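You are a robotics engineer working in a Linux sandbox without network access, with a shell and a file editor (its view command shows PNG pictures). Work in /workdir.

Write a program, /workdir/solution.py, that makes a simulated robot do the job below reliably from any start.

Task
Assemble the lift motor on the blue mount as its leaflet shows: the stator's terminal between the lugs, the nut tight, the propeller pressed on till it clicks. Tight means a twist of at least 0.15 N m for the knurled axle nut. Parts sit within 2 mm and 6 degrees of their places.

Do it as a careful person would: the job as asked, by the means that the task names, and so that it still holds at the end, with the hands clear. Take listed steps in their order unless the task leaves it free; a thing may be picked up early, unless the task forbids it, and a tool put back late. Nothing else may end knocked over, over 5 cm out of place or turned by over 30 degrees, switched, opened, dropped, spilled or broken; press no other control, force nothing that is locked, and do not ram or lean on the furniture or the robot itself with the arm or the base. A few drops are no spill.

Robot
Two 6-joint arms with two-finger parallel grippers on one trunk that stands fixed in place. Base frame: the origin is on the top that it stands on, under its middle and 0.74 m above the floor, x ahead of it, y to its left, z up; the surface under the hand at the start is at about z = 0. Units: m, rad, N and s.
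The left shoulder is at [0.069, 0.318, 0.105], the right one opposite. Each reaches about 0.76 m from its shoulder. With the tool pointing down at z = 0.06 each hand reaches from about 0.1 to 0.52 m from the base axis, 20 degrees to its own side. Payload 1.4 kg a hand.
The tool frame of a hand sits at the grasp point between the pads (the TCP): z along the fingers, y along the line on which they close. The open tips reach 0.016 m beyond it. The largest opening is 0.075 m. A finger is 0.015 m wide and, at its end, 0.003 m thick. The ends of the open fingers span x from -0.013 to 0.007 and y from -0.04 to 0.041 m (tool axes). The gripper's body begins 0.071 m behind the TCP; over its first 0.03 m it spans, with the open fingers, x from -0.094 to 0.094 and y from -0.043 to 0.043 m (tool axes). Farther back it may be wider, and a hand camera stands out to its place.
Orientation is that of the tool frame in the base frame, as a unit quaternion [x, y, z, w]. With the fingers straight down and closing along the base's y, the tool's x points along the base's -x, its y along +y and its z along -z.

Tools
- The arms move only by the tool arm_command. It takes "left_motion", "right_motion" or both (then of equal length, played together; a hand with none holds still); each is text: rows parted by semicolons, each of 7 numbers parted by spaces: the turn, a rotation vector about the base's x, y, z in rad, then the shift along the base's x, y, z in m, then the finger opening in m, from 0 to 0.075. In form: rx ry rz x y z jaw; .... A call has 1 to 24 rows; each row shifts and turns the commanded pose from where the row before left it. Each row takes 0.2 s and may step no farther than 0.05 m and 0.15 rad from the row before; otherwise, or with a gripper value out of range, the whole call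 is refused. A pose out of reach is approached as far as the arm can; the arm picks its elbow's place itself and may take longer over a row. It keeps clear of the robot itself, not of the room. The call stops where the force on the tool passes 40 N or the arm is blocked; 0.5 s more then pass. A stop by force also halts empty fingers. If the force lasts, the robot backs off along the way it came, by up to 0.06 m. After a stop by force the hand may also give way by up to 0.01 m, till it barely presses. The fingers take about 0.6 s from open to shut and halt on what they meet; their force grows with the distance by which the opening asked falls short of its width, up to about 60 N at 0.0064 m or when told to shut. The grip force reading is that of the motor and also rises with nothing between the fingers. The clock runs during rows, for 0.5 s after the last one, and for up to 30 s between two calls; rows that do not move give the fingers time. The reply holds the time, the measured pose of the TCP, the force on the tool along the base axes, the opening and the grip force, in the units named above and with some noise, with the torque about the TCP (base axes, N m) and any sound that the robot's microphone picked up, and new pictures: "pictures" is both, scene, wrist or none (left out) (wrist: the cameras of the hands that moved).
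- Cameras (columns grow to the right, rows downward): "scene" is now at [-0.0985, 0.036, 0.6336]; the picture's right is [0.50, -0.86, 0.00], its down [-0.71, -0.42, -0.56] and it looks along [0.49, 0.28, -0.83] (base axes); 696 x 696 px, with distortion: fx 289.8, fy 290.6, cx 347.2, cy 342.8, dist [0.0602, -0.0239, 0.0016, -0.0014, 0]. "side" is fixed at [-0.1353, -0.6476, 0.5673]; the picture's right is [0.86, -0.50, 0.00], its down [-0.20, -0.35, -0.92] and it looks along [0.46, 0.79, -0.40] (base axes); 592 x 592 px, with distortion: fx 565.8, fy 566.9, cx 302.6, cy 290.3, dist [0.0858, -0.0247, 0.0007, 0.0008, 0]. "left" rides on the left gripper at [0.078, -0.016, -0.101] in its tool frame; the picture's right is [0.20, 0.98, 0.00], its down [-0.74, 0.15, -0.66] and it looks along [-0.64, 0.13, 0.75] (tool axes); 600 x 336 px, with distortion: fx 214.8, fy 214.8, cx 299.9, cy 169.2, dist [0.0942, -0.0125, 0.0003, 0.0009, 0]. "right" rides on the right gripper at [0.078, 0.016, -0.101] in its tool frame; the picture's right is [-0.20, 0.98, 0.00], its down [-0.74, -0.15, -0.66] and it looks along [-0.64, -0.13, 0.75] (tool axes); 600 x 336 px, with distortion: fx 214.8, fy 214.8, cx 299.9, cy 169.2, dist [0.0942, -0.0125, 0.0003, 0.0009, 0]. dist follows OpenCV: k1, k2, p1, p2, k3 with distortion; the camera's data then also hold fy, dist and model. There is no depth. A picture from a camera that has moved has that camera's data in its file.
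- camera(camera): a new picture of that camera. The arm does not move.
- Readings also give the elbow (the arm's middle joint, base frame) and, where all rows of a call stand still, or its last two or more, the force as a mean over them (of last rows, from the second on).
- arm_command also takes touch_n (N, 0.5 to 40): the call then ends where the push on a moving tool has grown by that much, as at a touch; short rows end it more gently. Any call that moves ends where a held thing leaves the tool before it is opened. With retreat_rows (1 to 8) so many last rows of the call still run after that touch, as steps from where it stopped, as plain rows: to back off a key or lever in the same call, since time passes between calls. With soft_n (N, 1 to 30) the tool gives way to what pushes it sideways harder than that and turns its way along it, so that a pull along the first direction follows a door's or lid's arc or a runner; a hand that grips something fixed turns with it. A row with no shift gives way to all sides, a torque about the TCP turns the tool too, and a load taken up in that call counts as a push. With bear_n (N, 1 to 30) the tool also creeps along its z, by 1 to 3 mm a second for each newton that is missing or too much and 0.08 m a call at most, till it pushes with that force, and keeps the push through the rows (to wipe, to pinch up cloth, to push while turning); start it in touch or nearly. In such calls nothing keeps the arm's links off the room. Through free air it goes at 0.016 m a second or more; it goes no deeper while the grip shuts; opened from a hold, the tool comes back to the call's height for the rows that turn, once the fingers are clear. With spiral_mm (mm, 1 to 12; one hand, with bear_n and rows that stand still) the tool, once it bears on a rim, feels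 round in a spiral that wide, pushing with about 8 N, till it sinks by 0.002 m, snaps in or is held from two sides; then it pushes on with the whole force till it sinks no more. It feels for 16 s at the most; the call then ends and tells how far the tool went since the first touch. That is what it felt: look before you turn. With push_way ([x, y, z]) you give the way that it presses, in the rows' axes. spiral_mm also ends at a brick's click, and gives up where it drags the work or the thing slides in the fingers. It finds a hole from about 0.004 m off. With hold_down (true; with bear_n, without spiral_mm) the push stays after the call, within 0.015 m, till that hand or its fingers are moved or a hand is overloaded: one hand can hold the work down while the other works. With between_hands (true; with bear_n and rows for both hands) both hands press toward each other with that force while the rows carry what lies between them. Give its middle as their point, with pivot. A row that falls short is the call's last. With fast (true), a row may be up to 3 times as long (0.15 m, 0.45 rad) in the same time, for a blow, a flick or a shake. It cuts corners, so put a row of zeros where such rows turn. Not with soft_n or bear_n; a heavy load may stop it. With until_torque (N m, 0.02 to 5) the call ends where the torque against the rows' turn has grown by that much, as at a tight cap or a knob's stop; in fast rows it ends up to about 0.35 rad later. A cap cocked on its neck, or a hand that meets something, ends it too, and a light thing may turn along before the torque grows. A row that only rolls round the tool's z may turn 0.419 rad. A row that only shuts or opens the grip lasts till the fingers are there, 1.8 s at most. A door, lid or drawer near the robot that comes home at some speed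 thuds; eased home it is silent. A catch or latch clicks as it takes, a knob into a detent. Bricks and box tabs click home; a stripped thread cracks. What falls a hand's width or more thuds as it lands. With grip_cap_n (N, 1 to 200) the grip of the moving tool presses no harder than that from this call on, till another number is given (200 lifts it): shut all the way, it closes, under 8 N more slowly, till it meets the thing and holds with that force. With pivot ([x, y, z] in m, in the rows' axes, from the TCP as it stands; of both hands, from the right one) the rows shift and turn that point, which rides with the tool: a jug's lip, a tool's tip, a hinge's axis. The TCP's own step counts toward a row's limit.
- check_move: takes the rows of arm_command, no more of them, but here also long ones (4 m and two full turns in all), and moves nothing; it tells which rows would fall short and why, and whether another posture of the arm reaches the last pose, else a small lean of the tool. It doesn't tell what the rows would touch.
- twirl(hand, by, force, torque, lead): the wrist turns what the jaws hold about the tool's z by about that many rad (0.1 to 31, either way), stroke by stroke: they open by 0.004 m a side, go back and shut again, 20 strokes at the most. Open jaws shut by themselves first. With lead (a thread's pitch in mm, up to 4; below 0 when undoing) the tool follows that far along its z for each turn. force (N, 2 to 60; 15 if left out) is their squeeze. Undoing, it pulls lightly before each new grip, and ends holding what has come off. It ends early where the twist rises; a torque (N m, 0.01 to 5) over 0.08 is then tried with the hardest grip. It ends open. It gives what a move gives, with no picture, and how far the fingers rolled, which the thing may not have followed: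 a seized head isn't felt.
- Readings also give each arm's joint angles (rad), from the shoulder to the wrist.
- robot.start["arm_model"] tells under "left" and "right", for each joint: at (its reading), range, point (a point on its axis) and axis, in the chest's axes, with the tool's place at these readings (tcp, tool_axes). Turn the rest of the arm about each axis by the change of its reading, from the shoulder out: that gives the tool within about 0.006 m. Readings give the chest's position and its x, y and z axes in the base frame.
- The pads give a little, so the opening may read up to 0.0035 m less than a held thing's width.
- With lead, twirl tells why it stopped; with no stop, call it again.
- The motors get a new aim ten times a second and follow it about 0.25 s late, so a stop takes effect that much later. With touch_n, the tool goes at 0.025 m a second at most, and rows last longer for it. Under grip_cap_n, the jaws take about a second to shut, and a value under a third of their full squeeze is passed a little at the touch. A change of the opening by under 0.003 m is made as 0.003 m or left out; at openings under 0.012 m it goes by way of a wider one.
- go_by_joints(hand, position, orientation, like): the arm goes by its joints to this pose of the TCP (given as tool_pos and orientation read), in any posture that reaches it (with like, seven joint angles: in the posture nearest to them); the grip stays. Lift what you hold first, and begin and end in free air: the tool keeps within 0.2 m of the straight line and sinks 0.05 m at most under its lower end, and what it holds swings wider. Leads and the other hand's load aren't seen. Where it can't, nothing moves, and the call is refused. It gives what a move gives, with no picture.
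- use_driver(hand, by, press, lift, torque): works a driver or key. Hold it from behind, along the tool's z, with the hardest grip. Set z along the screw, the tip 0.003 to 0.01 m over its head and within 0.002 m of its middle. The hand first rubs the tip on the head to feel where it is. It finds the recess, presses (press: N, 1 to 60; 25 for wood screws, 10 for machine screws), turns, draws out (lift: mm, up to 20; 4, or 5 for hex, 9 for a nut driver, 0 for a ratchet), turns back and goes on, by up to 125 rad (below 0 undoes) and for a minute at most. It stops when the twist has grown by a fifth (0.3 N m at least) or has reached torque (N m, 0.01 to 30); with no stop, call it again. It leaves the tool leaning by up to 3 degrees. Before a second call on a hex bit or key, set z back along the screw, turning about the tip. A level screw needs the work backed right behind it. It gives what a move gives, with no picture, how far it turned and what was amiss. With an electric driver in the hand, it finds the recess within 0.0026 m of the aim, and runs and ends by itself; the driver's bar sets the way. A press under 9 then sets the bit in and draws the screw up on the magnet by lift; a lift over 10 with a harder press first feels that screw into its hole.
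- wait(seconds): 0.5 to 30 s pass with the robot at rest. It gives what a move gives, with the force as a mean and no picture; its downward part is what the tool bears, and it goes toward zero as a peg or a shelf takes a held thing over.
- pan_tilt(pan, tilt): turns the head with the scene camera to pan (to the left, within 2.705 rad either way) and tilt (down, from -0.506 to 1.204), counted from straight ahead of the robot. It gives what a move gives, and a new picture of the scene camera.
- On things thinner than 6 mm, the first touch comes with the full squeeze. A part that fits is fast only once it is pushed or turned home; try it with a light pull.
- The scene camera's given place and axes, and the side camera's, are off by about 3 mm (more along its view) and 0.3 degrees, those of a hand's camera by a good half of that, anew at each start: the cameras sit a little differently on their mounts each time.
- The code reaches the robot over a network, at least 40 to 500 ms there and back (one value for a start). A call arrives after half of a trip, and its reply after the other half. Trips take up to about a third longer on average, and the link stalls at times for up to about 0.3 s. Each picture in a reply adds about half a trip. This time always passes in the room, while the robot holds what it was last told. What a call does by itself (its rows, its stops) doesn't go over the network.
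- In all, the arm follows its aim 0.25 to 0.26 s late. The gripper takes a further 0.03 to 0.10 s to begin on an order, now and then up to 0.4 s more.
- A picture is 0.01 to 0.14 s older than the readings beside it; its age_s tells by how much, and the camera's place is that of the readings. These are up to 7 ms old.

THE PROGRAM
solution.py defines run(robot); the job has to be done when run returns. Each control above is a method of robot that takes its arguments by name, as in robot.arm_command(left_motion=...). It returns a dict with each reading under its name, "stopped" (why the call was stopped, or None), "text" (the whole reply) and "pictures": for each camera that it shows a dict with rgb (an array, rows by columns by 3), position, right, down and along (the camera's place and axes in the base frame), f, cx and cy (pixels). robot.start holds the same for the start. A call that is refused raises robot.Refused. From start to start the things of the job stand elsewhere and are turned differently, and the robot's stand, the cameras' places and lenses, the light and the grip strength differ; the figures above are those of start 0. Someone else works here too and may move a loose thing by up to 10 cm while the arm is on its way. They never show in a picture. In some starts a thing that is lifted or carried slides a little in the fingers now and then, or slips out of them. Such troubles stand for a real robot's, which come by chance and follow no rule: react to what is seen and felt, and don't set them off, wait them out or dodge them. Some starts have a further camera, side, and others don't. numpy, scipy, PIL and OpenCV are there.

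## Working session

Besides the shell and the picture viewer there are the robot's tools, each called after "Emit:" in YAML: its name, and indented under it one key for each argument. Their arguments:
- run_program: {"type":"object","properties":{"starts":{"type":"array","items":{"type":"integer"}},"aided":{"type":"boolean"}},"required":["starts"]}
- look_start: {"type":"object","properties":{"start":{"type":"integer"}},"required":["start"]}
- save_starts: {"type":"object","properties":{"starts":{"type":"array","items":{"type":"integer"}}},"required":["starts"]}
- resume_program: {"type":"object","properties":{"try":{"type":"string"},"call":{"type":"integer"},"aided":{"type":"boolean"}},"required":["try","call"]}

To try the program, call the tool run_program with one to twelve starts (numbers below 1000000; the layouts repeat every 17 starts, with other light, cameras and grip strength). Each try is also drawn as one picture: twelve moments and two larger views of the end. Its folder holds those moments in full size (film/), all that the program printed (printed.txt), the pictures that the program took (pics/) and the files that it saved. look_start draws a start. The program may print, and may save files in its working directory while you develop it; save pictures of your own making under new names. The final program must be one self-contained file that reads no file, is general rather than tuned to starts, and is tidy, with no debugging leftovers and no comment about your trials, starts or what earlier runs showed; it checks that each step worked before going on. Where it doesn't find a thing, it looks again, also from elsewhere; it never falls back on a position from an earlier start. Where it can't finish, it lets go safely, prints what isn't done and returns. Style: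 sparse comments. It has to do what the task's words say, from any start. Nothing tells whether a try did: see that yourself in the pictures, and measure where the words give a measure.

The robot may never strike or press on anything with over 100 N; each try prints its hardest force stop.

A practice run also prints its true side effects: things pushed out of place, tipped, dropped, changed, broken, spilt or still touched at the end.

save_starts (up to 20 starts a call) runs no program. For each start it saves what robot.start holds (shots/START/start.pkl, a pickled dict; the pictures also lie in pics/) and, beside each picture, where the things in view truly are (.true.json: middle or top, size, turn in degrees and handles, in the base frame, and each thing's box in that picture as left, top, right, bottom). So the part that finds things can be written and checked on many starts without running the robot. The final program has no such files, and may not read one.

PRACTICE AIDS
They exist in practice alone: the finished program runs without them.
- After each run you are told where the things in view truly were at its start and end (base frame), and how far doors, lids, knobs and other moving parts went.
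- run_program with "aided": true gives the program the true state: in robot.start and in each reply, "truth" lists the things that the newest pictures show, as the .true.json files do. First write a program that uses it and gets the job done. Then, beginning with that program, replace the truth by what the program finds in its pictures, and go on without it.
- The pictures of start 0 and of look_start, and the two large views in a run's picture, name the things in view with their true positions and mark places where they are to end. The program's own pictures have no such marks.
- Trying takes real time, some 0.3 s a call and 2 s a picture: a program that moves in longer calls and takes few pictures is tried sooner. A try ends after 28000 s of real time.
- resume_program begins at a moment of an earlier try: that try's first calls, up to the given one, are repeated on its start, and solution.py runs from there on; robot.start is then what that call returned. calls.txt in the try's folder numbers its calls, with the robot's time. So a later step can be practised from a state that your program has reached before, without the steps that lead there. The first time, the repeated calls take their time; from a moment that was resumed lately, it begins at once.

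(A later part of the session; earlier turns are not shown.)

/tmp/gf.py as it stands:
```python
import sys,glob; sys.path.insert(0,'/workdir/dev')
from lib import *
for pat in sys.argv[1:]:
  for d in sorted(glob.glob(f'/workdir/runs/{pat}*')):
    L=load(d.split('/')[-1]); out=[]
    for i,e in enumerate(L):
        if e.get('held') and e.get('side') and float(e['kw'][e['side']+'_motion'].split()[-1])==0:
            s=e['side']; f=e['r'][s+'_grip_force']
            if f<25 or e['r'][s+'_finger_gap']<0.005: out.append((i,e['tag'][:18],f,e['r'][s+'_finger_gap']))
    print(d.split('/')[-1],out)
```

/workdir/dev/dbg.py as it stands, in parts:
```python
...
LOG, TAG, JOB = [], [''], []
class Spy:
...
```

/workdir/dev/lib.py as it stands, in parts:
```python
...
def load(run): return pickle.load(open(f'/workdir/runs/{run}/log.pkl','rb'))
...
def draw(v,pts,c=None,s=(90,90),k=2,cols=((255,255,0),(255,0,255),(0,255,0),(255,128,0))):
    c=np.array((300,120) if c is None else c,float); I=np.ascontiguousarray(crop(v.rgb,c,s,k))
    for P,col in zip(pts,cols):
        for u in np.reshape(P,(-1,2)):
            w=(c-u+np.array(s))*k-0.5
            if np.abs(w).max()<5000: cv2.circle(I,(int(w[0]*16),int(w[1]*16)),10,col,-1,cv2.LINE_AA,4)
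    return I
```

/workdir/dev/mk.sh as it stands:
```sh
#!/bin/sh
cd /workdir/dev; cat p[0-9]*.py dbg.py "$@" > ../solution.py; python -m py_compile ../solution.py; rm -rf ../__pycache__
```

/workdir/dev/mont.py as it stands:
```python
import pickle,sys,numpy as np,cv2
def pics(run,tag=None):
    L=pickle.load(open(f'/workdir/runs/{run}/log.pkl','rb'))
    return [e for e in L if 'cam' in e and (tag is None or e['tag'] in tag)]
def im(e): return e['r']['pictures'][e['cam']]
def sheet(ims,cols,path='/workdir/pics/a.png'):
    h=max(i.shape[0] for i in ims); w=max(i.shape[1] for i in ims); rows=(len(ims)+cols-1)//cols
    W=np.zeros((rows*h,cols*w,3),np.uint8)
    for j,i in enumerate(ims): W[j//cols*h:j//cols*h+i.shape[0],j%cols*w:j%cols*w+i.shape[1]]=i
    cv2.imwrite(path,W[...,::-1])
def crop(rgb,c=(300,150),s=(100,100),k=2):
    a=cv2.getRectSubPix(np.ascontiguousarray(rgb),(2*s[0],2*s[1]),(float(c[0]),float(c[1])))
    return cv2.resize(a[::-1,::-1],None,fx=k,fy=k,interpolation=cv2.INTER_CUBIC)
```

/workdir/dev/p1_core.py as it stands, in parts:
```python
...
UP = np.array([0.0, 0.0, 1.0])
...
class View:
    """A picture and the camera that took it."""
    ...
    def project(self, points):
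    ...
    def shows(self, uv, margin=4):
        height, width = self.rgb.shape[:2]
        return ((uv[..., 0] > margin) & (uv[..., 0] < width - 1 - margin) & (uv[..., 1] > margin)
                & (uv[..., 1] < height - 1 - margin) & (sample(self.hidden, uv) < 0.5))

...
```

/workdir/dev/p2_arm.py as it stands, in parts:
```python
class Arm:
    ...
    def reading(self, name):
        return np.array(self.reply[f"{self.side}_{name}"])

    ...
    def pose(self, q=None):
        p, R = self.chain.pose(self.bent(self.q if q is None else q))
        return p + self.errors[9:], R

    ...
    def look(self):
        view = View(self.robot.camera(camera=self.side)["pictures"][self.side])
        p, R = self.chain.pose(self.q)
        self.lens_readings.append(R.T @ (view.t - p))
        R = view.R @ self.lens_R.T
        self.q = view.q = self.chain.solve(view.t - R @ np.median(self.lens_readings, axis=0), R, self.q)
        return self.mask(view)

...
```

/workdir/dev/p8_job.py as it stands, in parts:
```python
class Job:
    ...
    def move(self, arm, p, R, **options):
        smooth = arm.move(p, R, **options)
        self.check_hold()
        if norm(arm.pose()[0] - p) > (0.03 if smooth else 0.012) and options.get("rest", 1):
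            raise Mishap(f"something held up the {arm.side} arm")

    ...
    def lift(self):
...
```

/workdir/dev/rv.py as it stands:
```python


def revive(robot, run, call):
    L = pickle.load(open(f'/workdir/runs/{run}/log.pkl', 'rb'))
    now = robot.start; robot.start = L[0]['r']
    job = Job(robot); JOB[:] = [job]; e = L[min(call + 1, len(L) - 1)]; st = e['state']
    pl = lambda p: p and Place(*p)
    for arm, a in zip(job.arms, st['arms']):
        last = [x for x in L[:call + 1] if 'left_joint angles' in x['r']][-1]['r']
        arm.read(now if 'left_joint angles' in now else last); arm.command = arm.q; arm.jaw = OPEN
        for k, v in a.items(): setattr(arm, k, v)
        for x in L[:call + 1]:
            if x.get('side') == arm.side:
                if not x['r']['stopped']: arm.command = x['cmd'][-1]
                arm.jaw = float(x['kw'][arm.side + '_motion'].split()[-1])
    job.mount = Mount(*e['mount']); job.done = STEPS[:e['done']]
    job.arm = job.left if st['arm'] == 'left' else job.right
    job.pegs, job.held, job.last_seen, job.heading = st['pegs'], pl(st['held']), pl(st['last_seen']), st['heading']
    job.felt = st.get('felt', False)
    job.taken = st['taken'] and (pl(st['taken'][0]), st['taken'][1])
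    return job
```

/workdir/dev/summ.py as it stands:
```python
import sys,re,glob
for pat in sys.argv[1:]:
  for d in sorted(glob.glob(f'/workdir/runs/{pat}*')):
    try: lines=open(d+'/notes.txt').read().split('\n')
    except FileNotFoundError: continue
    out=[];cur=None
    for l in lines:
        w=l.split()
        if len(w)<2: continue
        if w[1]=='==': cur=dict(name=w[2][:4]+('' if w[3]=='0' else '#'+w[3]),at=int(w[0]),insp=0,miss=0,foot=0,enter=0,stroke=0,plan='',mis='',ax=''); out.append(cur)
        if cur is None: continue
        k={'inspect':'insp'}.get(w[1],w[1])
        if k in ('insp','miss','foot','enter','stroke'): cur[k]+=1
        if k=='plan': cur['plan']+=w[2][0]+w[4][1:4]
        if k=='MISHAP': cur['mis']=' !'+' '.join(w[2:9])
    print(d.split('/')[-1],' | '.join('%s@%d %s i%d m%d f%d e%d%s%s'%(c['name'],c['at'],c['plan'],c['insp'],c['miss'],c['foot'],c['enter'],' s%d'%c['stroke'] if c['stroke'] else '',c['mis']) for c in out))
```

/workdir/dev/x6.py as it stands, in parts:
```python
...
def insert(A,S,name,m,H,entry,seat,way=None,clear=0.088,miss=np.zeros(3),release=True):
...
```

Emit:
run_program:
  starts: [30,31,32,33,28,21,25,17,19,22]
  aided: true

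```text
start 30: the program ran to its end; ended at 630 s after 433 calls; force stops 0; side effects: none; picture: runs/021_start30/film.png
truly, at the start (base frame, m): ball bearing middle [0.273, -0.097, 0.022], turned 72.0 degrees; ball bearing middle [0.33, -0.115, 0.022], turned 72.0 degrees; brass bearing spacer middle [0.256, -0.15, 0.023], turned 72.0 degrees; copper-wound stator middle [0.354, -0.213, 0.019], turned 151.0 degrees; rotor bell middle [0.101, -0.148, 0.014], turned 122.0 degrees; knurled axle nut middle [0.412, -0.236, 0.018], turned 72.0 degrees; spinner propeller middle [0.263, 0.176, 0.02], turned 82.0 degrees; white motor arm middle [0.38, -0.42, 0.039], turned 90.0 degrees; red motor arm middle [0.324, -0.42, 0.039], turned 90.0 degrees; top plate middle [0.462, -0.42, 0.023], turned 0.0 degrees; motor parts board middle [0.345, -0.167, 0.012], turned -108.0 degrees; arm board middle [0.347, -0.42, 0.009], turned -90.0 degrees; white motor arm middle [0.268, -0.42, 0.039], turned 90.0 degrees; red motor arm middle [0.212, -0.42, 0.039], turned 90.0 degrees; lift motor leaflet middle [0.596, 0.0, 0.133], turned -90.0 degrees; quadcopter hub plate middle [0.325, -0.72, 0.024], turned -90.0 degrees
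truly, at the end (base frame, m): ball bearing middle [0.317, 0.0, 0.055], turned 82.0 degrees; ball bearing middle [0.317, 0.0, 0.038], turned 89.0 degrees; brass bearing spacer middle [0.317, 0.0, 0.047], turned 75.0 degrees; copper-wound stator middle [0.308, 0.0, 0.041], turned -89.0 degrees; rotor bell middle [0.317, 0.001, 0.051], turned 51.0 degrees; knurled axle nut middle [0.317, 0.0, 0.069], turned 26.0 degrees; spinner propeller middle [0.317, 0.001, 0.079], turned 86.0 degrees; red motor arm middle [0.324, -0.42, 0.039], turned 90.0 degrees; white motor arm middle [0.268, -0.42, 0.039], turned 90.0 degrees; white motor arm middle [0.38, -0.42, 0.039], turned 90.0 degrees; arm board middle [0.347, -0.42, 0.009], turned -90.0 degrees; red motor arm middle [0.212, -0.42, 0.039], turned 90.0 degrees; top plate middle [0.462, -0.42, 0.023], turned 0.0 degrees; motor parts board middle [0.345, -0.168, 0.012], turned -107.0 degrees; quadcopter hub plate middle [0.325, -0.72, 0.024], turned -90.0 degrees; quadcopter leaflet middle [0.596, -0.72, 0.133], turned -90.0 degrees
The lift motor is assembled.
calls 431 clock [624.3] ["388 MISHAP the mount isn't in sight", "391 MISHAP the mount isn't in sight"]

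start 31: the program ran to its end; ended at 702 s after 418 calls; force stops 0; side effects: none; picture: runs/021_start31/film.png
truly, at the start (base frame, m): ball bearing middle [0.182, -0.076, 0.022], turned 92.0 degrees; ball bearing middle [0.242, -0.074, 0.022], turned 92.0 degrees; brass bearing spacer middle [0.184, -0.131, 0.023], turned 92.0 degrees; copper-wound stator middle [0.262, -0.15, 0.019], turned -88.0 degrees; rotor bell middle [0.509, -0.137, 0.014], turned -65.0 degrees; knurled axle nut middle [0.348, -0.116, 0.018], turned 61.0 degrees; spinner propeller middle [0.322, 0.2, 0.02], turned 120.0 degrees; red motor arm middle [0.374, -0.37, 0.039], turned 90.0 degrees; white motor arm middle [0.43, -0.37, 0.039], turned 90.0 degrees; white motor arm middle [0.318, -0.37, 0.039], turned 90.0 degrees; arm board middle [0.397, -0.37, 0.009], turned -90.0 degrees; top plate middle [0.512, -0.37, 0.023], turned 0.0 degrees; red motor arm middle [0.262, -0.37, 0.039], turned 90.0 degrees; motor parts board middle [0.273, -0.118, 0.012], turned -88.0 degrees; lift motor leaflet middle [0.647, 0.163, 0.133], turned -91.0 degrees; quadcopter hub plate middle [0.375, -0.67, 0.024], turned -90.0 degrees
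truly, at the end (base frame, m): ball bearing middle [0.367, 0.05, 0.055], turned 81.0 degrees; ball bearing middle [0.367, 0.05, 0.038], turned 87.0 degrees; brass bearing spacer middle [0.367, 0.05, 0.047], turned 84.0 degrees; copper-wound stator middle [0.358, 0.05, 0.041], turned -90.0 degrees; rotor bell middle [0.366, 0.051, 0.051], turned -10.0 degrees; knurled axle nut middle [0.367, 0.05, 0.069], turned 72.0 degrees; spinner propeller middle [0.366, 0.051, 0.079], turned 88.0 degrees; white motor arm middle [0.318, -0.37, 0.039], turned 90.0 degrees; red motor arm middle [0.262, -0.37, 0.039], turned 90.0 degrees; red motor arm middle [0.374, -0.37, 0.039], turned 90.0 degrees; arm board middle [0.397, -0.37, 0.009], turned -90.0 degrees; white motor arm middle [0.43, -0.37, 0.039], turned 90.0 degrees; top plate middle [0.512, -0.37, 0.023], turned 0.0 degrees; quadcopter hub plate middle [0.375, -0.67, 0.024], turned -90.0 degrees; motor parts board middle [0.273, -0.118, 0.012], turned -88.0 degrees; red signal plug middle [-0.088, 0.311, 0.007], turned 0.0 degrees
The lift motor is assembled.
calls 417 clock [697.1] ["400 MISHAP the mount isn't in sight"]

start 32: the program ran to its end; ended at 747 s after 459 calls; force stops 0; side effects: none; picture: runs/021_start32/film.png
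truly, at the start (base frame, m): ball bearing middle [0.291, -0.095, 0.022], turned 95.0 degrees; ball bearing middle [0.351, -0.09, 0.022], turned 95.0 degrees; brass bearing spacer middle [0.296, -0.15, 0.023], turned 95.0 degrees; copper-wound stator middle [0.375, -0.165, 0.019], turned -85.0 degrees; rotor bell middle [0.115, -0.103, 0.014], turned -39.0 degrees; knurled axle nut middle [0.479, -0.149, 0.018], turned 161.0 degrees; spinner propeller middle [0.315, 0.205, 0.02], turned -110.0 degrees; red motor arm middle [0.374, -0.37, 0.039], turned 90.0 degrees; white motor arm middle [0.43, -0.37, 0.039], turned 90.0 degrees; white motor arm middle [0.318, -0.37, 0.039], turned 90.0 degrees; arm board middle [0.397, -0.37, 0.009], turned -90.0 degrees; top plate middle [0.512, -0.37, 0.023], turned 0.0 degrees; red motor arm middle [0.262, -0.37, 0.039], turned 90.0 degrees; motor parts board middle [0.385, -0.132, 0.012], turned -85.0 degrees; lift motor leaflet middle [0.637, 0.019, 0.133], turned -89.0 degrees; quadcopter hub plate middle [0.375, -0.67, 0.024], turned -90.0 degrees
truly, at the end (base frame, m): ball bearing middle [0.367, 0.05, 0.055], turned 102.0 degrees; ball bearing middle [0.367, 0.05, 0.038], turned 108.0 degrees; brass bearing spacer middle [0.367, 0.05, 0.047], turned 125.0 degrees; copper-wound stator middle [0.359, 0.05, 0.041], turned -90.0 degrees; rotor bell middle [0.366, 0.051, 0.051], turned -137.0 degrees; knurled axle nut middle [0.367, 0.05, 0.069], turned 132.0 degrees; spinner propeller middle [0.366, 0.051, 0.079], turned -93.0 degrees; white motor arm middle [0.318, -0.37, 0.039], turned 90.0 degrees; red motor arm middle [0.262, -0.37, 0.039], turned 90.0 degrees; red motor arm middle [0.374, -0.37, 0.039], turned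 90.0 degrees; arm board middle [0.397, -0.37, 0.009], turned -90.0 degrees; white motor arm middle [0.43, -0.37, 0.039], turned 90.0 degrees; top plate middle [0.512, -0.37, 0.023], turned 0.0 degrees; motor parts board middle [0.385, -0.133, 0.012], turned -85.0 degrees; quadcopter hub plate middle [0.375, -0.67, 0.024], turned -90.0 degrees; red signal plug middle [-0.088, 0.311, 0.007], turned 0.0 degrees
The lift motor is assembled.
calls 458 clock [742.2] ["   ! 183 arm_command ['stopped in row 5 (right hand): the held thing left the tool; the co", '183 MISHAP it slipped out of the fingers', "418 MISHAP the mount isn't in sight", "421 MISHAP the mount isn't in sight"]

start 33: the program ran to its end; ended at 668 s after 379 calls; force stops 0; side effects: none; picture: runs/021_start33/film.png
truly, at the start (base frame, m): ball bearing middle [0.165, 0.244, 0.022], turned 85.0 degrees; ball bearing middle [0.225, 0.239, 0.022], turned 85.0 degrees; brass bearing spacer middle [0.161, 0.189, 0.023], turned 85.0 degrees; copper-wound stator middle [0.236, 0.161, 0.019], turned -95.0 degrees; rotor bell middle [0.338, 0.398, 0.018], turned -59.0 degrees; knurled axle nut middle [0.332, 0.14, 0.018], turned 85.0 degrees; spinner propeller middle [0.22, 0.511, 0.02], turned -98.0 degrees; quadcopter leaflet middle [0.546, -0.32, 0.133], turned -90.0 degrees; lift motor leaflet middle [0.539, 0.375, 0.133], turned -90.0 degrees; quadcopter hub plate middle [0.275, -0.32, 0.024], turned -90.0 degrees; motor parts board middle [0.251, 0.192, 0.012], turned -95.0 degrees; clip-in battery middle [0.422, -0.562, 0.021], turned -90.0 degrees; flight controller middle [0.362, -0.565, 0.016], turned -90.0 degrees; top plate middle [0.412, -0.02, 0.023], turned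 0.0 degrees; white motor arm middle [0.33, -0.02, 0.039], turned 90.0 degrees; arm board middle [0.297, -0.02, 0.009], turned -90.0 degrees
truly, at the end (base frame, m): ball bearing middle [0.267, 0.4, 0.038], turned 69.0 degrees; ball bearing middle [0.267, 0.4, 0.055], turned 164.0 degrees; brass bearing spacer middle [0.267, 0.4, 0.047], turned 114.0 degrees; copper-wound stator middle [0.259, 0.4, 0.041], turned -91.0 degrees; rotor bell middle [0.266, 0.4, 0.051], turned -30.0 degrees; knurled axle nut middle [0.267, 0.4, 0.069], turned -163.0 degrees; spinner propeller middle [0.266, 0.4, 0.079], turned -90.0 degrees; quadcopter hub plate middle [0.275, -0.32, 0.024], turned -90.0 degrees; flight controller middle [0.362, -0.565, 0.016], turned -90.0 degrees; clip-in battery middle [0.422, -0.562, 0.021], turned -90.0 degrees; quadcopter leaflet middle [0.546, -0.32, 0.133], turned -90.0 degrees; orange push-on propeller middle [0.307, -0.625, 0.022], turned 0.0 degrees; green push-on propeller middle [0.257, -0.625, 0.022], turned 0.0 degrees; gold thumb nut middle [0.362, -0.627, 0.019], turned 90.0 degrees; propeller board middle [0.297, -0.625, 0.014], turned -90.0 degrees; green push-on propeller middle [0.207, -0.625, 0.022], turned 0.0 degrees
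The lift motor is assembled.
calls 378 clock [664.9] []

start 28: the program ran to its end; ended at 685 s after 433 calls; force stops 0; side effects: none; picture: runs/021_start28/film.png
truly, at the start (base frame, m): ball bearing middle [0.199, 0.206, 0.022], turned 95.0 degrees; ball bearing middle [0.259, 0.211, 0.022], turned 95.0 degrees; brass bearing spacer middle [0.204, 0.151, 0.023], turned 95.0 degrees; copper-wound stator middle [0.282, 0.136, 0.019], turned -85.0 degrees; rotor bell middle [0.185, 0.086, 0.021], turned -152.0 degrees; knurled axle nut middle [0.38, 0.154, 0.018], turned -167.0 degrees; spinner propeller middle [0.26, 0.468, 0.02], turned 131.0 degrees; lift motor leaflet middle [0.542, 0.33, 0.133], turned -92.0 degrees; quadcopter leaflet middle [0.546, -0.37, 0.133], turned -90.0 degrees; quadcopter hub plate middle [0.275, -0.37, 0.024], turned -90.0 degrees; motor parts board middle [0.293, 0.169, 0.012], turned -85.0 degrees; top plate middle [0.412, -0.07, 0.023], turned 0.0 degrees; white motor arm middle [0.33, -0.07, 0.039], turned 90.0 degrees; arm board middle [0.297, -0.07, 0.009], turned -90.0 degrees; red motor arm middle [0.274, -0.07, 0.039], turned 90.0 degrees; white motor arm middle [0.218, -0.07, 0.039], turned 90.0 degrees
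truly, at the end (base frame, m): ball bearing middle [0.267, 0.35, 0.055], turned -174.0 degrees; ball bearing middle [0.267, 0.35, 0.038], turned 131.0 degrees; brass bearing spacer middle [0.267, 0.35, 0.047], turned 139.0 degrees; copper-wound stator middle [0.259, 0.35, 0.041], turned -90.0 degrees; rotor bell middle [0.267, 0.35, 0.051], turned -44.0 degrees; knurled axle nut middle [0.267, 0.35, 0.069], turned -54.0 degrees; spinner propeller middle [0.267, 0.35, 0.079], turned 89.0 degrees; quadcopter hub plate middle [0.275, -0.37, 0.024], turned -90.0 degrees; quadcopter leaflet middle [0.546, -0.37, 0.133], turned -90.0 degrees; flight controller middle [0.362, -0.615, 0.016], turned -90.0 degrees; clip-in battery middle [0.422, -0.612, 0.021], turned -90.0 degrees; orange push-on propeller middle [0.307, -0.675, 0.022], turned 0.0 degrees; green push-on propeller middle [0.257, -0.675, 0.022], turned 0.0 degrees; gold thumb nut middle [0.362, -0.677, 0.019], turned 90.0 degrees; propeller board middle [0.297, -0.675, 0.014], turned -90.0 degrees; nose camera middle [0.427, -0.671, 0.023], turned -90.0 degrees
The lift motor is assembled.
calls 432 clock [682.2] ["110 MISHAP it isn't where it was", "164 MISHAP the fingers don't get round it", "184 MISHAP the fingers don't get round it"]

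start 21: the program ran to its end; ended at 644 s after 439 calls; force stops 0; side effects: none; picture: runs/021_start21/film.png
truly, at the start (base frame, m): ball bearing middle [0.259, -0.103, 0.022], turned 95.0 degrees; ball bearing middle [0.318, -0.097, 0.022], turned 95.0 degrees; brass bearing spacer middle [0.264, -0.158, 0.023], turned 95.0 degrees; copper-wound stator middle [0.359, -0.187, 0.019], turned 96.0 degrees; rotor bell middle [0.493, -0.141, 0.019], turned -3.0 degrees; knurled axle nut middle [0.42, -0.163, 0.018], turned 6.0 degrees; spinner propeller middle [0.427, 0.141, 0.02], turned -151.0 degrees; red motor arm middle [0.374, -0.37, 0.039], turned 90.0 degrees; white motor arm middle [0.43, -0.37, 0.039], turned 90.0 degrees; white motor arm middle [0.318, -0.37, 0.039], turned 90.0 degrees; arm board middle [0.397, -0.37, 0.009], turned -90.0 degrees; top plate middle [0.512, -0.37, 0.023], turned 0.0 degrees; red motor arm middle [0.262, -0.37, 0.039], turned 90.0 degrees; motor parts board middle [0.352, -0.139, 0.012], turned -85.0 degrees; lift motor leaflet middle [0.64, 0.038, 0.133], turned -90.0 degrees; quadcopter hub plate middle [0.375, -0.67, 0.024], turned -90.0 degrees
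truly, at the end (base frame, m): ball bearing middle [0.367, 0.05, 0.055], turned 102.0 degrees; ball bearing middle [0.367, 0.05, 0.038], turned 109.0 degrees; brass bearing spacer middle [0.367, 0.05, 0.047], turned 119.0 degrees; copper-wound stator middle [0.359, 0.05, 0.041], turned -91.0 degrees; rotor bell middle [0.366, 0.05, 0.051], turned 48.0 degrees; knurled axle nut middle [0.367, 0.05, 0.069], turned 79.0 degrees; spinner propeller middle [0.366, 0.05, 0.079], turned -93.0 degrees; white motor arm middle [0.318, -0.37, 0.039], turned 90.0 degrees; red motor arm middle [0.262, -0.37, 0.039], turned 90.0 degrees; red motor arm middle [0.374, -0.37, 0.039], turned 90.0 degrees; arm board middle [0.397, -0.37, 0.009], turned -90.0 degrees; white motor arm middle [0.43, -0.37, 0.039], turned 90.0 degrees; top plate middle [0.512, -0.37, 0.023], turned 0.0 degrees; motor parts board middle [0.353, -0.14, 0.012], turned -85.0 degrees; quadcopter hub plate middle [0.375, -0.67, 0.024], turned -90.0 degrees; red signal plug middle [-0.088, 0.311, 0.007], turned 0.0 degrees
The lift motor is assembled.
calls 438 clock [639.8] []

start 25: the program ran to its end; ended at 592 s after 395 calls; force stops 0; side effects: none; picture: runs/021_start25/film.png
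truly, at the start (base frame, m): ball bearing middle [0.301, -0.105, 0.022], turned 104.0 degrees; ball bearing middle [0.359, -0.091, 0.022], turned 104.0 degrees; brass bearing spacer middle [0.314, -0.159, 0.023], turned 104.0 degrees; copper-wound stator middle [0.394, -0.161, 0.019], turned -76.0 degrees; rotor bell middle [0.212, -0.003, 0.014], turned 10.0 degrees; knurled axle nut middle [0.492, -0.149, 0.018], turned 104.0 degrees; spinner propeller middle [0.319, 0.183, 0.02], turned 132.0 degrees; red motor arm middle [0.374, -0.37, 0.039], turned 90.0 degrees; white motor arm middle [0.43, -0.37, 0.039], turned 90.0 degrees; white motor arm middle [0.318, -0.37, 0.039], turned 90.0 degrees; arm board middle [0.397, -0.37, 0.009], turned -90.0 degrees; top plate middle [0.512, -0.37, 0.023], turned 0.0 degrees; red motor arm middle [0.262, -0.37, 0.039], turned 90.0 degrees; motor parts board middle [0.399, -0.127, 0.012], turned -76.0 degrees; lift motor leaflet middle [0.646, 0.05, 0.133], turned -90.0 degrees; quadcopter hub plate middle [0.375, -0.67, 0.024], turned -90.0 degrees
truly, at the end (base frame, m): ball bearing middle [0.367, 0.05, 0.055], turned 115.0 degrees; ball bearing middle [0.367, 0.05, 0.038], turned 117.0 degrees; brass bearing spacer middle [0.367, 0.05, 0.047], turned 116.0 degrees; copper-wound stator middle [0.359, 0.05, 0.041], turned -90.0 degrees; rotor bell middle [0.366, 0.051, 0.051], turned -5.0 degrees; knurled axle nut middle [0.367, 0.05, 0.069], turned 77.0 degrees; spinner propeller middle [0.366, 0.051, 0.079], turned 87.0 degrees; white motor arm middle [0.318, -0.37, 0.039], turned 90.0 degrees; red motor arm middle [0.262, -0.37, 0.039], turned 90.0 degrees; red motor arm middle [0.374, -0.37, 0.039], turned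 90.0 degrees; arm board middle [0.397, -0.37, 0.009], turned -90.0 degrees; white motor arm middle [0.43, -0.37, 0.039], turned 90.0 degrees; top plate middle [0.512, -0.37, 0.023], turned 0.0 degrees; motor parts board middle [0.399, -0.127, 0.012], turned -76.0 degrees; quadcopter hub plate middle [0.375, -0.67, 0.024], turned -90.0 degrees; red signal plug middle [-0.088, 0.311, 0.007], turned 0.0 degrees
The lift motor is assembled.
calls 393 clock [586.6] []

start 17: the program ran to its end; ended at 790 s after 422 calls; force stops 0; side effects: none; picture: runs/021_start17/film.png
truly, at the start (base frame, m): ball bearing middle [0.211, 0.18, 0.022], turned 98.0 degrees; ball bearing middle [0.27, 0.188, 0.022], turned 98.0 degrees; brass bearing spacer middle [0.218, 0.126, 0.023], turned 98.0 degrees; copper-wound stator middle [0.3, 0.125, 0.019], turned 79.0 degrees; rotor bell middle [0.188, 0.401, 0.014], turned 139.0 degrees; knurled axle nut middle [0.396, 0.115, 0.018], turned 98.0 degrees; spinner propeller middle [0.303, 0.545, 0.02], turned -76.0 degrees; quadcopter hub plate middle [0.325, -0.37, 0.024], turned -90.0 degrees; quadcopter leaflet middle [0.596, -0.37, 0.133], turned -90.0 degrees; white motor arm middle [0.38, -0.07, 0.039], turned 90.0 degrees; arm board middle [0.347, -0.07, 0.009], turned -90.0 degrees; top plate middle [0.462, -0.07, 0.023], turned 0.0 degrees; red motor arm middle [0.324, -0.07, 0.039], turned 90.0 degrees; white motor arm middle [0.268, -0.07, 0.039], turned 90.0 degrees; red motor arm middle [0.212, -0.07, 0.039], turned 90.0 degrees; flight controller middle [0.412, -0.615, 0.016], turned -90.0 degrees
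truly, at the end (base frame, m): ball bearing middle [0.317, 0.35, 0.038], turned 149.0 degrees; ball bearing middle [0.317, 0.35, 0.055], turned 150.0 degrees; brass bearing spacer middle [0.317, 0.35, 0.047], turned 165.0 degrees; copper-wound stator middle [0.309, 0.35, 0.041], turned -90.0 degrees; rotor bell middle [0.316, 0.35, 0.051], turned 67.0 degrees; spinner propeller middle [0.316, 0.35, 0.079], turned -90.0 degrees; quadcopter hub plate middle [0.325, -0.37, 0.024], turned -90.0 degrees; quadcopter leaflet middle [0.596, -0.37, 0.133], turned -90.0 degrees; clip-in battery middle [0.472, -0.612, 0.021], turned -90.0 degrees; green push-on propeller middle [0.307, -0.675, 0.022], turned 0.0 degrees; orange push-on propeller middle [0.357, -0.675, 0.022], turned 0.0 degrees; green push-on propeller middle [0.257, -0.675, 0.022], turned 0.0 degrees; propeller board middle [0.347, -0.675, 0.014], turned -90.0 degrees; orange push-on propeller middle [0.207, -0.675, 0.022], turned 0.0 degrees; arm board middle [0.347, -0.07, 0.009], turned -90.0 degrees; red motor arm middle [0.324, -0.07, 0.039], turned 90.0 degrees
The lift motor is assembled.
calls 421 clock [786.3] []

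start 19: the program ran to its end; ended at 518 s after 301 calls; force stops 0; side effects: none; picture: runs/021_start19/film.png
truly, at the start (base frame, m): ball bearing middle [0.206, 0.204, 0.022], turned 62.0 degrees; ball bearing middle [0.259, 0.176, 0.022], turned 62.0 degrees; brass bearing spacer middle [0.181, 0.156, 0.023], turned 62.0 degrees; copper-wound stator middle [0.248, 0.108, 0.019], turned 60.0 degrees; rotor bell middle [0.113, 0.04, 0.014], turned -107.0 degrees; knurled axle nut middle [0.352, 0.089, 0.018], turned -149.0 degrees; spinner propeller middle [0.318, 0.389, 0.02], turned 54.0 degrees; lift motor leaflet middle [0.579, 0.343, 0.133], turned -88.0 degrees; quadcopter hub plate middle [0.325, -0.42, 0.024], turned -90.0 degrees; white motor arm middle [0.38, -0.12, 0.039], turned 90.0 degrees; arm board middle [0.347, -0.12, 0.009], turned -90.0 degrees; top plate middle [0.462, -0.12, 0.023], turned 0.0 degrees; red motor arm middle [0.324, -0.12, 0.039], turned 90.0 degrees; quadcopter leaflet middle [0.596, -0.42, 0.133], turned -90.0 degrees; white motor arm middle [0.268, -0.12, 0.039], turned 90.0 degrees; motor parts board middle [0.265, 0.123, 0.012], turned -118.0 degrees
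truly, at the end (base frame, m): ball bearing middle [0.215, 0.212, 0.019], turned 93.0 degrees; ball bearing middle [0.317, 0.3, 0.039], turned 83.0 degrees; brass bearing spacer middle [0.317, 0.3, 0.047], turned 112.0 degrees; copper-wound stator middle [0.252, 0.106, 0.019], turned 60.0 degrees; rotor bell middle [0.113, 0.04, 0.014], turned -107.0 degrees; knurled axle nut middle [0.352, 0.088, 0.018], turned -148.0 degrees; spinner propeller middle [0.318, 0.389, 0.02], turned 54.0 degrees; quadcopter hub plate middle [0.325, -0.42, 0.024], turned -90.0 degrees; quadcopter leaflet middle [0.596, -0.42, 0.133], turned -90.0 degrees; arm board middle [0.347, -0.12, 0.009], turned -90.0 degrees; red motor arm middle [0.324, -0.12, 0.039], turned 90.0 degrees; white motor arm middle [0.268, -0.12, 0.039], turned 90.0 degrees; white motor arm middle [0.38, -0.12, 0.039], turned 90.0 degrees; red motor arm middle [0.212, -0.12, 0.039], turned 90.0 degrees; flight controller middle [0.412, -0.665, 0.016], turned -90.0 degrees; top plate middle [0.462, -0.12, 0.023], turned 0.0 degrees
Not done: bearing, stator, bell, nut, propeller (bearing: it isn't in sight).
calls 299 clock [509.3] ["115 MISHAP it isn't in sight", "146 MISHAP it isn't in sight", "177 MISHAP it isn't in sight", "208 MISHAP it isn't in sight", "239 MISHAP it isn't in sight", "270 MISHAP it isn't in sight", "299 MISHAP it isn't in sight"]

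start 22: the program ran to its end; ended at 569 s after 379 calls; force stops 0; side effects: none; picture: runs/021_start22/film.png
truly, at the start (base frame, m): ball bearing middle [0.13, 0.178, 0.022], turned 75.0 degrees; ball bearing middle [0.188, 0.163, 0.022], turned 75.0 degrees; brass bearing spacer middle [0.116, 0.125, 0.023], turned 75.0 degrees; copper-wound stator middle [0.174, 0.083, 0.019], turned 160.0 degrees; rotor bell middle [0.322, 0.175, 0.019], turned 40.0 degrees; knurled axle nut middle [0.301, 0.056, 0.018], turned -24.0 degrees; spinner propeller middle [0.269, 0.403, 0.02], turned -119.0 degrees; lift motor leaflet middle [0.527, 0.217, 0.133], turned -91.0 degrees; quadcopter leaflet middle [0.546, -0.42, 0.133], turned -90.0 degrees; top plate middle [0.412, -0.12, 0.023], turned 0.0 degrees; quadcopter hub plate middle [0.275, -0.42, 0.024], turned -90.0 degrees; white motor arm middle [0.33, -0.12, 0.039], turned 90.0 degrees; arm board middle [0.297, -0.12, 0.009], turned -90.0 degrees; red motor arm middle [0.274, -0.12, 0.039], turned 90.0 degrees; white motor arm middle [0.218, -0.12, 0.039], turned 90.0 degrees; motor parts board middle [0.205, 0.111, 0.012], turned -105.0 degrees
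truly, at the end (base frame, m): ball bearing middle [0.267, 0.3, 0.038], turned 77.0 degrees; ball bearing middle [0.267, 0.3, 0.055], turned 30.0 degrees; brass bearing spacer middle [0.267, 0.3, 0.047], turned 147.0 degrees; copper-wound stator middle [0.259, 0.3, 0.041], turned -90.0 degrees; rotor bell middle [0.267, 0.301, 0.051], turned 75.0 degrees; knurled axle nut middle [0.338, 0.102, 0.014], turned 63.0 degrees; spinner propeller middle [0.269, 0.403, 0.02], turned -119.0 degrees; quadcopter hub plate middle [0.275, -0.42, 0.024], turned -90.0 degrees; quadcopter leaflet middle [0.546, -0.42, 0.133], turned -90.0 degrees; arm board middle [0.297, -0.12, 0.009], turned -90.0 degrees; white motor arm middle [0.33, -0.12, 0.039], turned 90.0 degrees; red motor arm middle [0.274, -0.12, 0.039], turned 90.0 degrees; flight controller middle [0.362, -0.665, 0.016], turned -90.0 degrees; clip-in battery middle [0.422, -0.662, 0.021], turned -90.0 degrees; white motor arm middle [0.218, -0.12, 0.039], turned 90.0 degrees; top plate middle [0.412, -0.12, 0.023], turned 0.0 degrees
Not done: nut, propeller (nut: it isn't in sight).
calls 377 clock [560.6] ["   ! 87 arm_command ['stopped in row 5 (left hand): the held thing left the tool; the comm", '87 MISHAP it slipped out of the fingers', "   ! 161 arm_command ['stopped in row 1 (left hand): the held thing left the tool; the com", '161 MISHAP it slipped out of the fingers', "   ! 208 arm_command ['stopped in row 5 (left hand): the held thing left the tool; the com", '208 MISHAP it slipped out of the fingers', "236 MISHAP it isn't in sight", "263 MISHAP it isn't in sight", "290 MISHAP it isn't in sight", "317 MISHAP it isn't in sight", "346 MISHAP it isn't in sight", "377 MISHAP it isn't in sight"]
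```

```bash
cd /workdir; python dev/summ.py 021 | cut -c1-420; python /tmp/gf.py 021; grep -v " held" runs/021_start19/notes.txt | sed -n '/== spacer 0/,/== bearing 1/p' | grep -vE "foot|enter|axle" | cut -c1-130 | head -30; grep -A3 "slipped" runs/021_start{22,32}/notes.txt -h | cut -c1-130
```

```text
021_start17 bear@10 l.03 i1 m3 f4 e2 | spac@38 l.03 i1 m3 f11 e9 | bear@85 l.03 i1 m2 f5 e2 | stat@113 l.03 i3 m2 f9 e2 | bell@152 l.03 i1 m3 f5 e2 | nut@188 l.03 i2 m24 f7 e4 s19 | prop@379 l.03 i1 m4 f5 e2
021_start19 bear@10 l.03 i1 m2 f4 e2 | spac@36 l.03 i1 m3 f10 e10 | bear@82  i13 m0 f0 e0 !it isn't in sight | bear#1@115  i10 m0 f0 e0 !it isn't in sight | bear#2@146  i10 m0 f0 e0 !it isn't in sight | bear#3@177  i10 m0 f0 e0 !it isn't in sight | bear#4@208  i10 m0 f0 e0 !it isn't in sight | bear#5@239  i10 m0 f0 e0 !it isn't in sight | bear#6@270  i7 m0 f0 e0 !it isn't in sight
021_start21 bear@19 r.25 i1 m4 f5 e3 | spac@52 r.25 i1 m2 f7 e4 | bear@85 r.25 i1 m3 f11 e7 | stat@131 r.25 i2 m2 f6 e2 | bell@165 r.35 i1 m3 f6 e3 | nut@200 r.25 i1 m29 f14 e8 s19 | prop@402 l.15 i1 m4 f4 e3
021_start22 bear@10 l.03 i1 m3 f3 e2 | spac@37 l.03 i1 m3 f7 e5 | bear@75 l.03 i1 m2 f0 e0 !it slipped out of the fingers | bear#1@87 l.03 i1 m7 f3 e2 | stat@123 l.03 i1 m2 f5 e2 | bell@149 l.03 i1 m2 f0 e0 !it slipped out of the fingers | bell#1@161 l.03 i1 m3 f5 e2 | nut@192 l.03 i1 m2 f0 e0 !it slipped out of the fingers | nut#1@208  i1 m0 f0 e0 !it isn't in sight | nut#2@236  i3 m0 f0 e0 !it isn't in sight | nut#
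021_start25 bear@19 r.25 i1 m4 f4 e2 | spac@49 r.25 i1 m2 f9 e6 | bear@88 r.25 i1 m3 f4 e3 | stat@117 r.15 i1 m3 f9 e1 | bell@154 r.25 i1 m2 f5 e3 | nut@182 r.25 i1 m28 f7 e5 s18 | prop@363 l.15 i1 m4 f3 e2
021_start28 bear@12 l.03 i1 m2 f5 e3 | spac@41 l.03 i1 m3 f7 e6 | bear@78 l.03 i1 m2 f4 e2 | stat@104 l.03 i1 m0 f0 e0 !it isn't where it was | stat#1@110 l.03 i1 m3 f7 e2 | bell@143 l.03 i1 m8 f0 e0 !the fingers don't get round it | bell#1@164 l.03 i1 m7 f0 e0 !the fingers don't get round it | bell#2@184 l.03 i1 m4 f8 e2 | nut@223 l.03 i1 m28 f7 e5 s18 | prop@397 l.03 i1 m3 f5 e2
021_start30 bear@19 r.03 i1 m2 f9 e3 | spac@57 r.03 i1 m2 f11 e6 | bear@100 r.03 i1 m2 f5 e2 | stat@128 r.03 i1 m3 f6 e2 | bell@160 r.03 i1 m2 f7 e2 | nut@191 r.03 i1 m31 f6 e4 s18 | prop@372 l.15 i1 m3 f0 e0 !the mount isn't in sight | prop#1@388  i0 m0 f0 e0 !the mount isn't in sight | prop#2@391 l.15 i1 m4 f4 e5
021_start31 bear@19 r.15 i1 m2 f4 e1 | spac@44 r.25 i1 m2 f8 e4 | bear@79 r.15 i1 m2 f10 e8 | stat@121 r.15 i1 m2 f9 e2 | bell@155 r.15 i1 m3 f12 e4 | nut@201 r.25 i1 m29 f7 e5 s18 | prop@381 l.15 i1 m4 f0 e0 !the mount isn't in sight | prop#1@400  i0 m0 f4 e3
021_start32 bear@19 r.25 i1 m3 f12 e6 | spac@66 r.25 i1 m4 f7 e6 | bear@105 r.25 i1 m3 f7 e7 | stat@143 r.25 i1 m2 f5 e2 | bell@171 r.25 i1 m2 f0 e0 !it slipped out of the fingers | bell#1@183 r.25 i1 m2 f6 e2 | nut@214 r.25 i1 m30 f10 e5 s18 | prop@402 l.15 i1 m3 f0 e0 !the mount isn't in sight | prop#1@418  i0 m0 f0 e0 !the mount isn't in sight | prop#2@421 l.15 i1 m3 f3 e6
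021_start33 bear@14 l.03 i1 m2 f4 e2 | spac@40 l.03 i1 m3 f7 e6 | bear@77 l.03 i1 m2 f4 e2 | stat@103 l.03 i1 m3 f5 e2 | bell@131 l.03 i1 m2 f6 e2 | nut@162 l.03 i1 m26 f9 e5 s18 | prop@337 l.03 i1 m3 f4 e2
021_start17 [(223, 'nut:lift<<module>', 0.9, 0.0259)]
021_start19 []
021_start21 []
021_start22 [(87, 'bearing:rise<trave', 39.5, 0.0), (160, 'bell:lift<<module>', 0.2, 0.0581), (161, 'bell:rise<travel<p', 0.1, 0.0091), (208, 'nut:rise<travel<pl', 41.2, 0.0)]
021_start25 []
021_start28 []
021_start30 []
021_start31 []
021_start32 [(183, 'bell:rise<travel<p', 37.5, 0.0)]
021_start33 []
36 == spacer 0
39 inspect 0.835 0.962 [185.0 160.4 24.6] None T(181 156 z18-28 t0 y62.0)
39 plan left 0.120 0.030 0.000 0.000
42 measure 0.885 [185.1 158.3 24.6] [0.1 0.2] None T(181 156 z18-28 t0 y62.0)
42  miss [0.0 -0.5 0.2]
44 measure 0.885 [184.6 158.8 26.5] [0.1 0.2] None T(181 156 z18-28 t0 y62.0)
44  miss [-1.3 1.4 2.7]
46 measure 0.962 [184.7 159.3 26.6] [0.2 0.3] None T(181 156 z18-28 t0 y62.0)
46  miss [-0.1 -0.0 1.2]
47 grip 0.012
78  lower [0.0 0.3 46.4] [3.1 -0.7 0.6]
82 == bearing 0
106 inspect 0.802 0.163 [334.4 -70.0 27.7] None T(215 212 z5-33 t50 y93.0)
106 inspect 0.717 0.365 [221.8 -205.0 25.4] None T(215 212 z5-33 t50 y93.0)
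106 inspect 0.678 0.269 [213.9 -129.0 26.9] None T(215 212 z5-33 t50 y93.0)
108 inspect 0.708 0.115 [216.9 -74.3 25.6] None T(215 212 z5-33 t50 y93.0)
108 inspect 0.693 0.212 [335.1 -195.0 19.4] None T(215 212 z5-33 t50 y93.0)
108 inspect 0.688 0.135 [333.4 -66.2 26.1] None T(215 212 z5-33 t50 y93.0)
110 inspect 0.538 0.269 [556.1 448.9 24.9] None T(317 300 z35-42 t0 y83.0)
113 inspect 0.695 0.192 [222.1 -195.0 25.6] None T(215 212 z5-33 t50 y93.0)
113 inspect 0.690 0.173 [221.5 -153.1 23.4] None T(215 212 z5-33 t50 y93.0)
113 inspect 0.642 0.250 [346.3 -119.4 22.9] None T(215 212 z5-33 t50 y93.0)
115 inspect 0.685 0.192 [337.4 -206.6 25.3] None T(215 212 z5-33 t50 y93.0)
115 inspect 0.660 0.250 [336.9 -161.9 23.9] None T(215 212 z5-33 t50 y93.0)
115 inspect 0.528 0.192 [426.2 -187.3 23.8] None T(215 212 z5-33 t50 y93.0)
115 MISHAP it isn't in sight
115 == bearing 1
87 MISHAP it slipped out of the fingers
87 == bearing 1
92 inspect 0.794 0.942 [210.1 148.7 20.7] None T(211 145 z8-15 t180 y0.0)
92 plan left 0.310 0.030 0.000 -0.200
--
161 MISHAP it slipped out of the fingers
161 == bell 1
166 inspect 0.902 0.969 [321.0 180.6 29.4] None T(317 179 z-2-40 t10 y40.0)
166 plan left 0.814 0.030 -0.800 -0.600
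--
208 MISHAP it slipped out of the fingers
208 == nut 1
236 inspect 0.491 0.200 [236.3 -200.1 26.2] None T(338 102 z-2-29 t95 y63.0)
236 MISHAP it isn't in sight
--
183 MISHAP it slipped out of the fingers
183 == bell 1
188 inspect 0.920 0.990 [106.7 -103.2 23.3] None T(97 -100 z0-28 t0 y-50.0)
188 plan right 1.227 0.250 0.600 -0.400
```

```bash
cd /workdir && cat > /tmp/tr.py <<'E'
import sys; sys.path.insert(0,'/workdir/dev')
from lib import *
L=load(sys.argv[1]); key=sys.argv[2]; last=None
for i,e in enumerate(L[:int(sys.argv[3]) if len(sys.argv)>3 else None]):
    if 'cam' not in e: continue
    T=sorted([(tuple(int(round(x*1000)) for x in t['centre']),t['tilt']) for t in e['r'].get('truth',[]) if key in t['name']])
    if T and T!=last: print(i,e['tag'][:30],T); last=T
E
python /tmp/tr.py 021_start19 ball 90; python /tmp/tr.py 021_start19 stator 300;  python - <<'E'
import sys; sys.path.insert(0,'/workdir/dev')
from lib import *
ims=[]
for run,key,rng in (('021_start19','ball',(37,40)),('021_start19','ball',(82,300)),('021_start22','nut',(208,380)),('019_start29','rotor',(177,182))):
    L=load(run); n=0
    for i in range(*rng):
        e=L[i] if i<len(L) else {}
        if 'cam' not in e: continue
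        v=View(e['r']['pictures'][e['cam']])
        T=[t for t in e['r']['truth'] if key in t['name'] and t['tilt']>20]
        if T and v.shows(v.project(np.array(T[0]['centre']))) and n<4 and (e['cam']!='scene' or n==0):
            n+=1; ims.append(draw(v,[],v.project(np.array(T[0]['centre'])),(40,40),3)); print(run,i,e['cam'])
sheet(ims,5)
E
```

```text
1 bearing:scene<overviews<find_m [((206, 204, 22), 0), ((259, 176, 22), 0)]
20 bearing:take<<module><_run_cod [((206, 204, 22), 0), ((259, 176, 22), 1)]
24 bearing:sight<gauge<place<<mod [((206, 204, 22), 0), ((315, 301, 92), 1)]
26 bearing:sight<gauge<aim<place< [((206, 204, 22), 0), ((316, 300, 83), 1)]
28 bearing:sight<gauge<aim<place< [((206, 204, 22), 0), ((317, 300, 83), 1)]
31 bearing:sight<gauge<enter<plac [((206, 204, 22), 0), ((317, 300, 68), 3)]
36 bearing:sight<examine<<module> [((206, 204, 22), 0), ((317, 300, 39), 0)]
48 spacer:take<<module><_run_code [((206, 205, 22), 0), ((317, 300, 39), 0)]
52 spacer:sight<gauge<place<<modu [((215, 212, 19), 50), ((317, 300, 39), 0)]
1 bearing:scene<overviews<find_m [((248, 108, 19), 0)]
48 spacer:take<<module><_run_code [((248, 109, 19), 0)]
52 spacer:sight<gauge<place<<modu [((252, 106, 19), 0)]Traceback (most recent call last):
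  File "<stdin>", line 11, in <module>
  File "<string>", line 173, in shows
  File "<string>", line 77, in sample
    raise RuntimeError('input and output rank must be > 0')
RuntimeError: input and output rank must be > 0
```

View /workdir/pics/a.png

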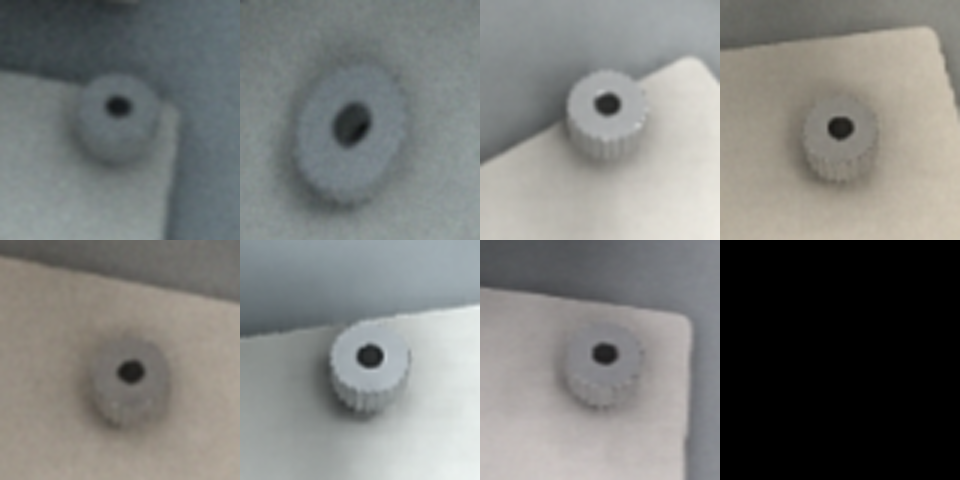

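```bash
cd /workdir && python - <<'E'
import sys; sys.path.insert(0,'/workdir/dev')
from lib import *
np.set_printoptions(precision=4)
L=load('021_start19')
for i in range(44,53):
    e=L[i]
    if 'cam' in e: print(i,[(t['name'][:12],t['centre'],t['tilt'],t['foot_top_z']) for t in e['r']['truth'] if 'spacer' in t['name'] or 'parts board' in t['name']])
    else: print(i,e['tag'][:20],e['r']['left_tool_pos'],e['r']['left_ft_force'],e['r']['left_moment'],e['r'].get('heard'))
ims=[]
for run,key,rng in (('021_start19','ball',(82,300)),('021_start22','nut',(208,380)),('019_start29','rotor',(177,182))):
    L=load(run); n=0
    for i in range(*rng):
        e=L[i] if i<len(L) else {}
        if 'cam' not in e: continue
        v=View(e['r']['pictures'][e['cam']])
        T=[t for t in e['r']['truth'] if key in t['name'] and t['tilt']>20]
        if T and v.shows(v.project(np.array([T[0]['centre']])))[0] and n<4 and (e['cam']!='scene' or n==0):
            n+=1; ims.append(draw(v,[],v.project(np.array(T[0]['centre'])),(40,40),3)); print(run,i,e['cam'])
L=load('021_start19')
for i in (46,48):
    v=View(L[i]['r']['pictures']['left']); ims.append(draw(v,[],(300,130),(60,60),2))
sheet(ims,5)
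E
```

```text
44 [('brass bearin', [0.181, 0.156, 0.023], 0, [0.018, 0.028]), ('motor parts ', [0.265, 0.123, 0.012], 0, [0.0, 0.024])]
45 spacer:nudge<settle< [0.1826, 0.1581, 0.0324] [1.6, -1.3, -0.8] [0.02, -0.06, 0.05] None
46 [('brass bearin', [0.181, 0.156, 0.023], 0, [0.018, 0.028]), ('motor parts ', [0.265, 0.123, 0.012], 0, [0.0, 0.024])]
47 spacer:grip<take<<mo [0.1821, 0.158, 0.0325] [-0.6, -1.6, -0.3] [0.04, -0.06, -0.01] None
48 [('brass bearin', [0.181, 0.156, 0.023], 1, [0.018, 0.028]), ('motor parts ', [0.265, 0.123, 0.012], 0, [0.0, 0.024])]
49 spacer:lift<<module> [0.1839, 0.1566, 0.0502] [0.0, -0.2, -3.3] [-0.04, -0.02, 0.01] None
50 spacer:rise<travel<p [0.184, 0.1572, 0.1019] [-0.4, 0.2, -1.5] [0.0, -0.04, -0.01] None
51 spacer:travel<place [0.3177, 0.3046, 0.1007] [-3.7, -1.6, -0.8] [0.08, -0.01, 0.02] None
52 [('brass bearin', [0.315, 0.305, 0.093], 1, [0.088, 0.098]), ('motor parts ', [0.265, 0.122, 0.012], 0, [0.0, 0.024])]
021_start19 83 scene
021_start19 100 right
021_start19 135 right
021_start19 166 right
021_start22 212 left
021_start22 227 left
021_start22 230 right
021_start22 239 left
019_start29 181 right
```

View /workdir/pics/a.png

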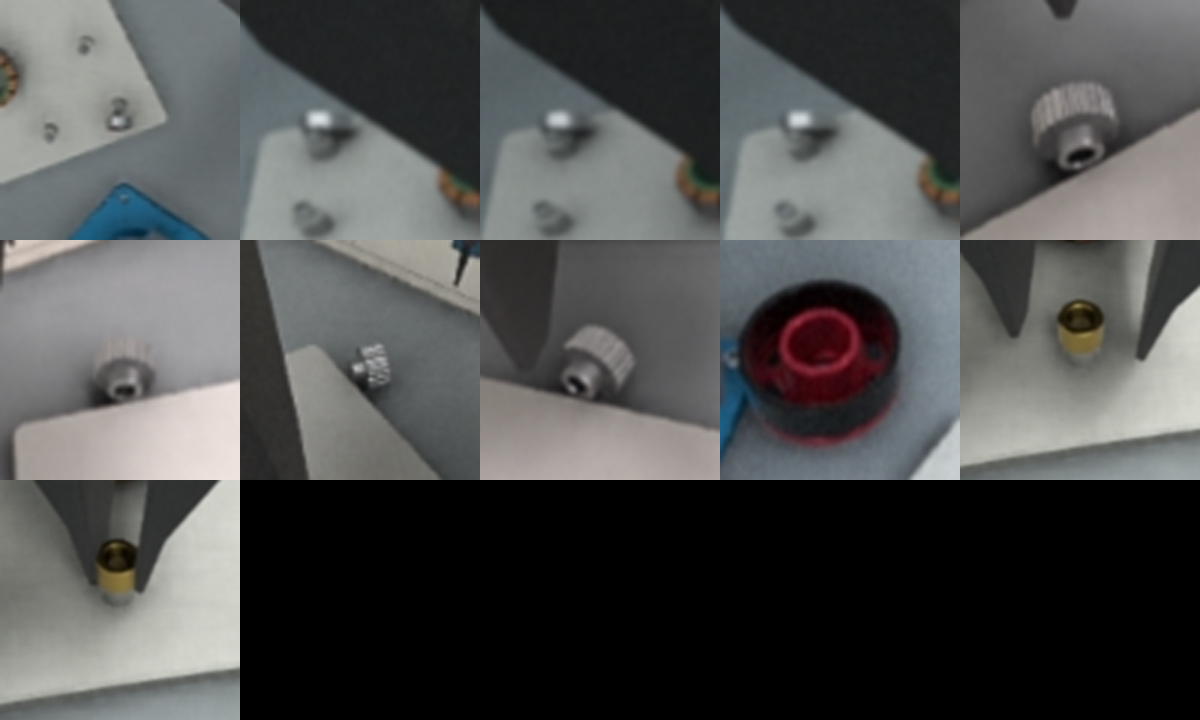

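```bash
cd /workdir/dev && cat > e12.py <<'E'
def run(robot):
    robot = Spy(robot); job = revive(robot, '021_start19', 48); arm = job.left
    def see():
        arm.look(); print(arm.reading('tool_pos'), [(t['name'][:5], t['centre'], t['tilt'], t['foot_top_z']) for t in LOG[-1]['r']['truth'] if 'spacer' in t['name'] or 'parts board' in t['name'] or 'ball' in t['name'] and t['centre'][2] < 0.035])
    job.lift(); see()
    for k in range(3):
        p, R = arm.pose(); arm.move(p + UP * 0.012, R, step=0.015); see()
E
./mk.sh rv.py e12.py
```

```text
(no output)
```

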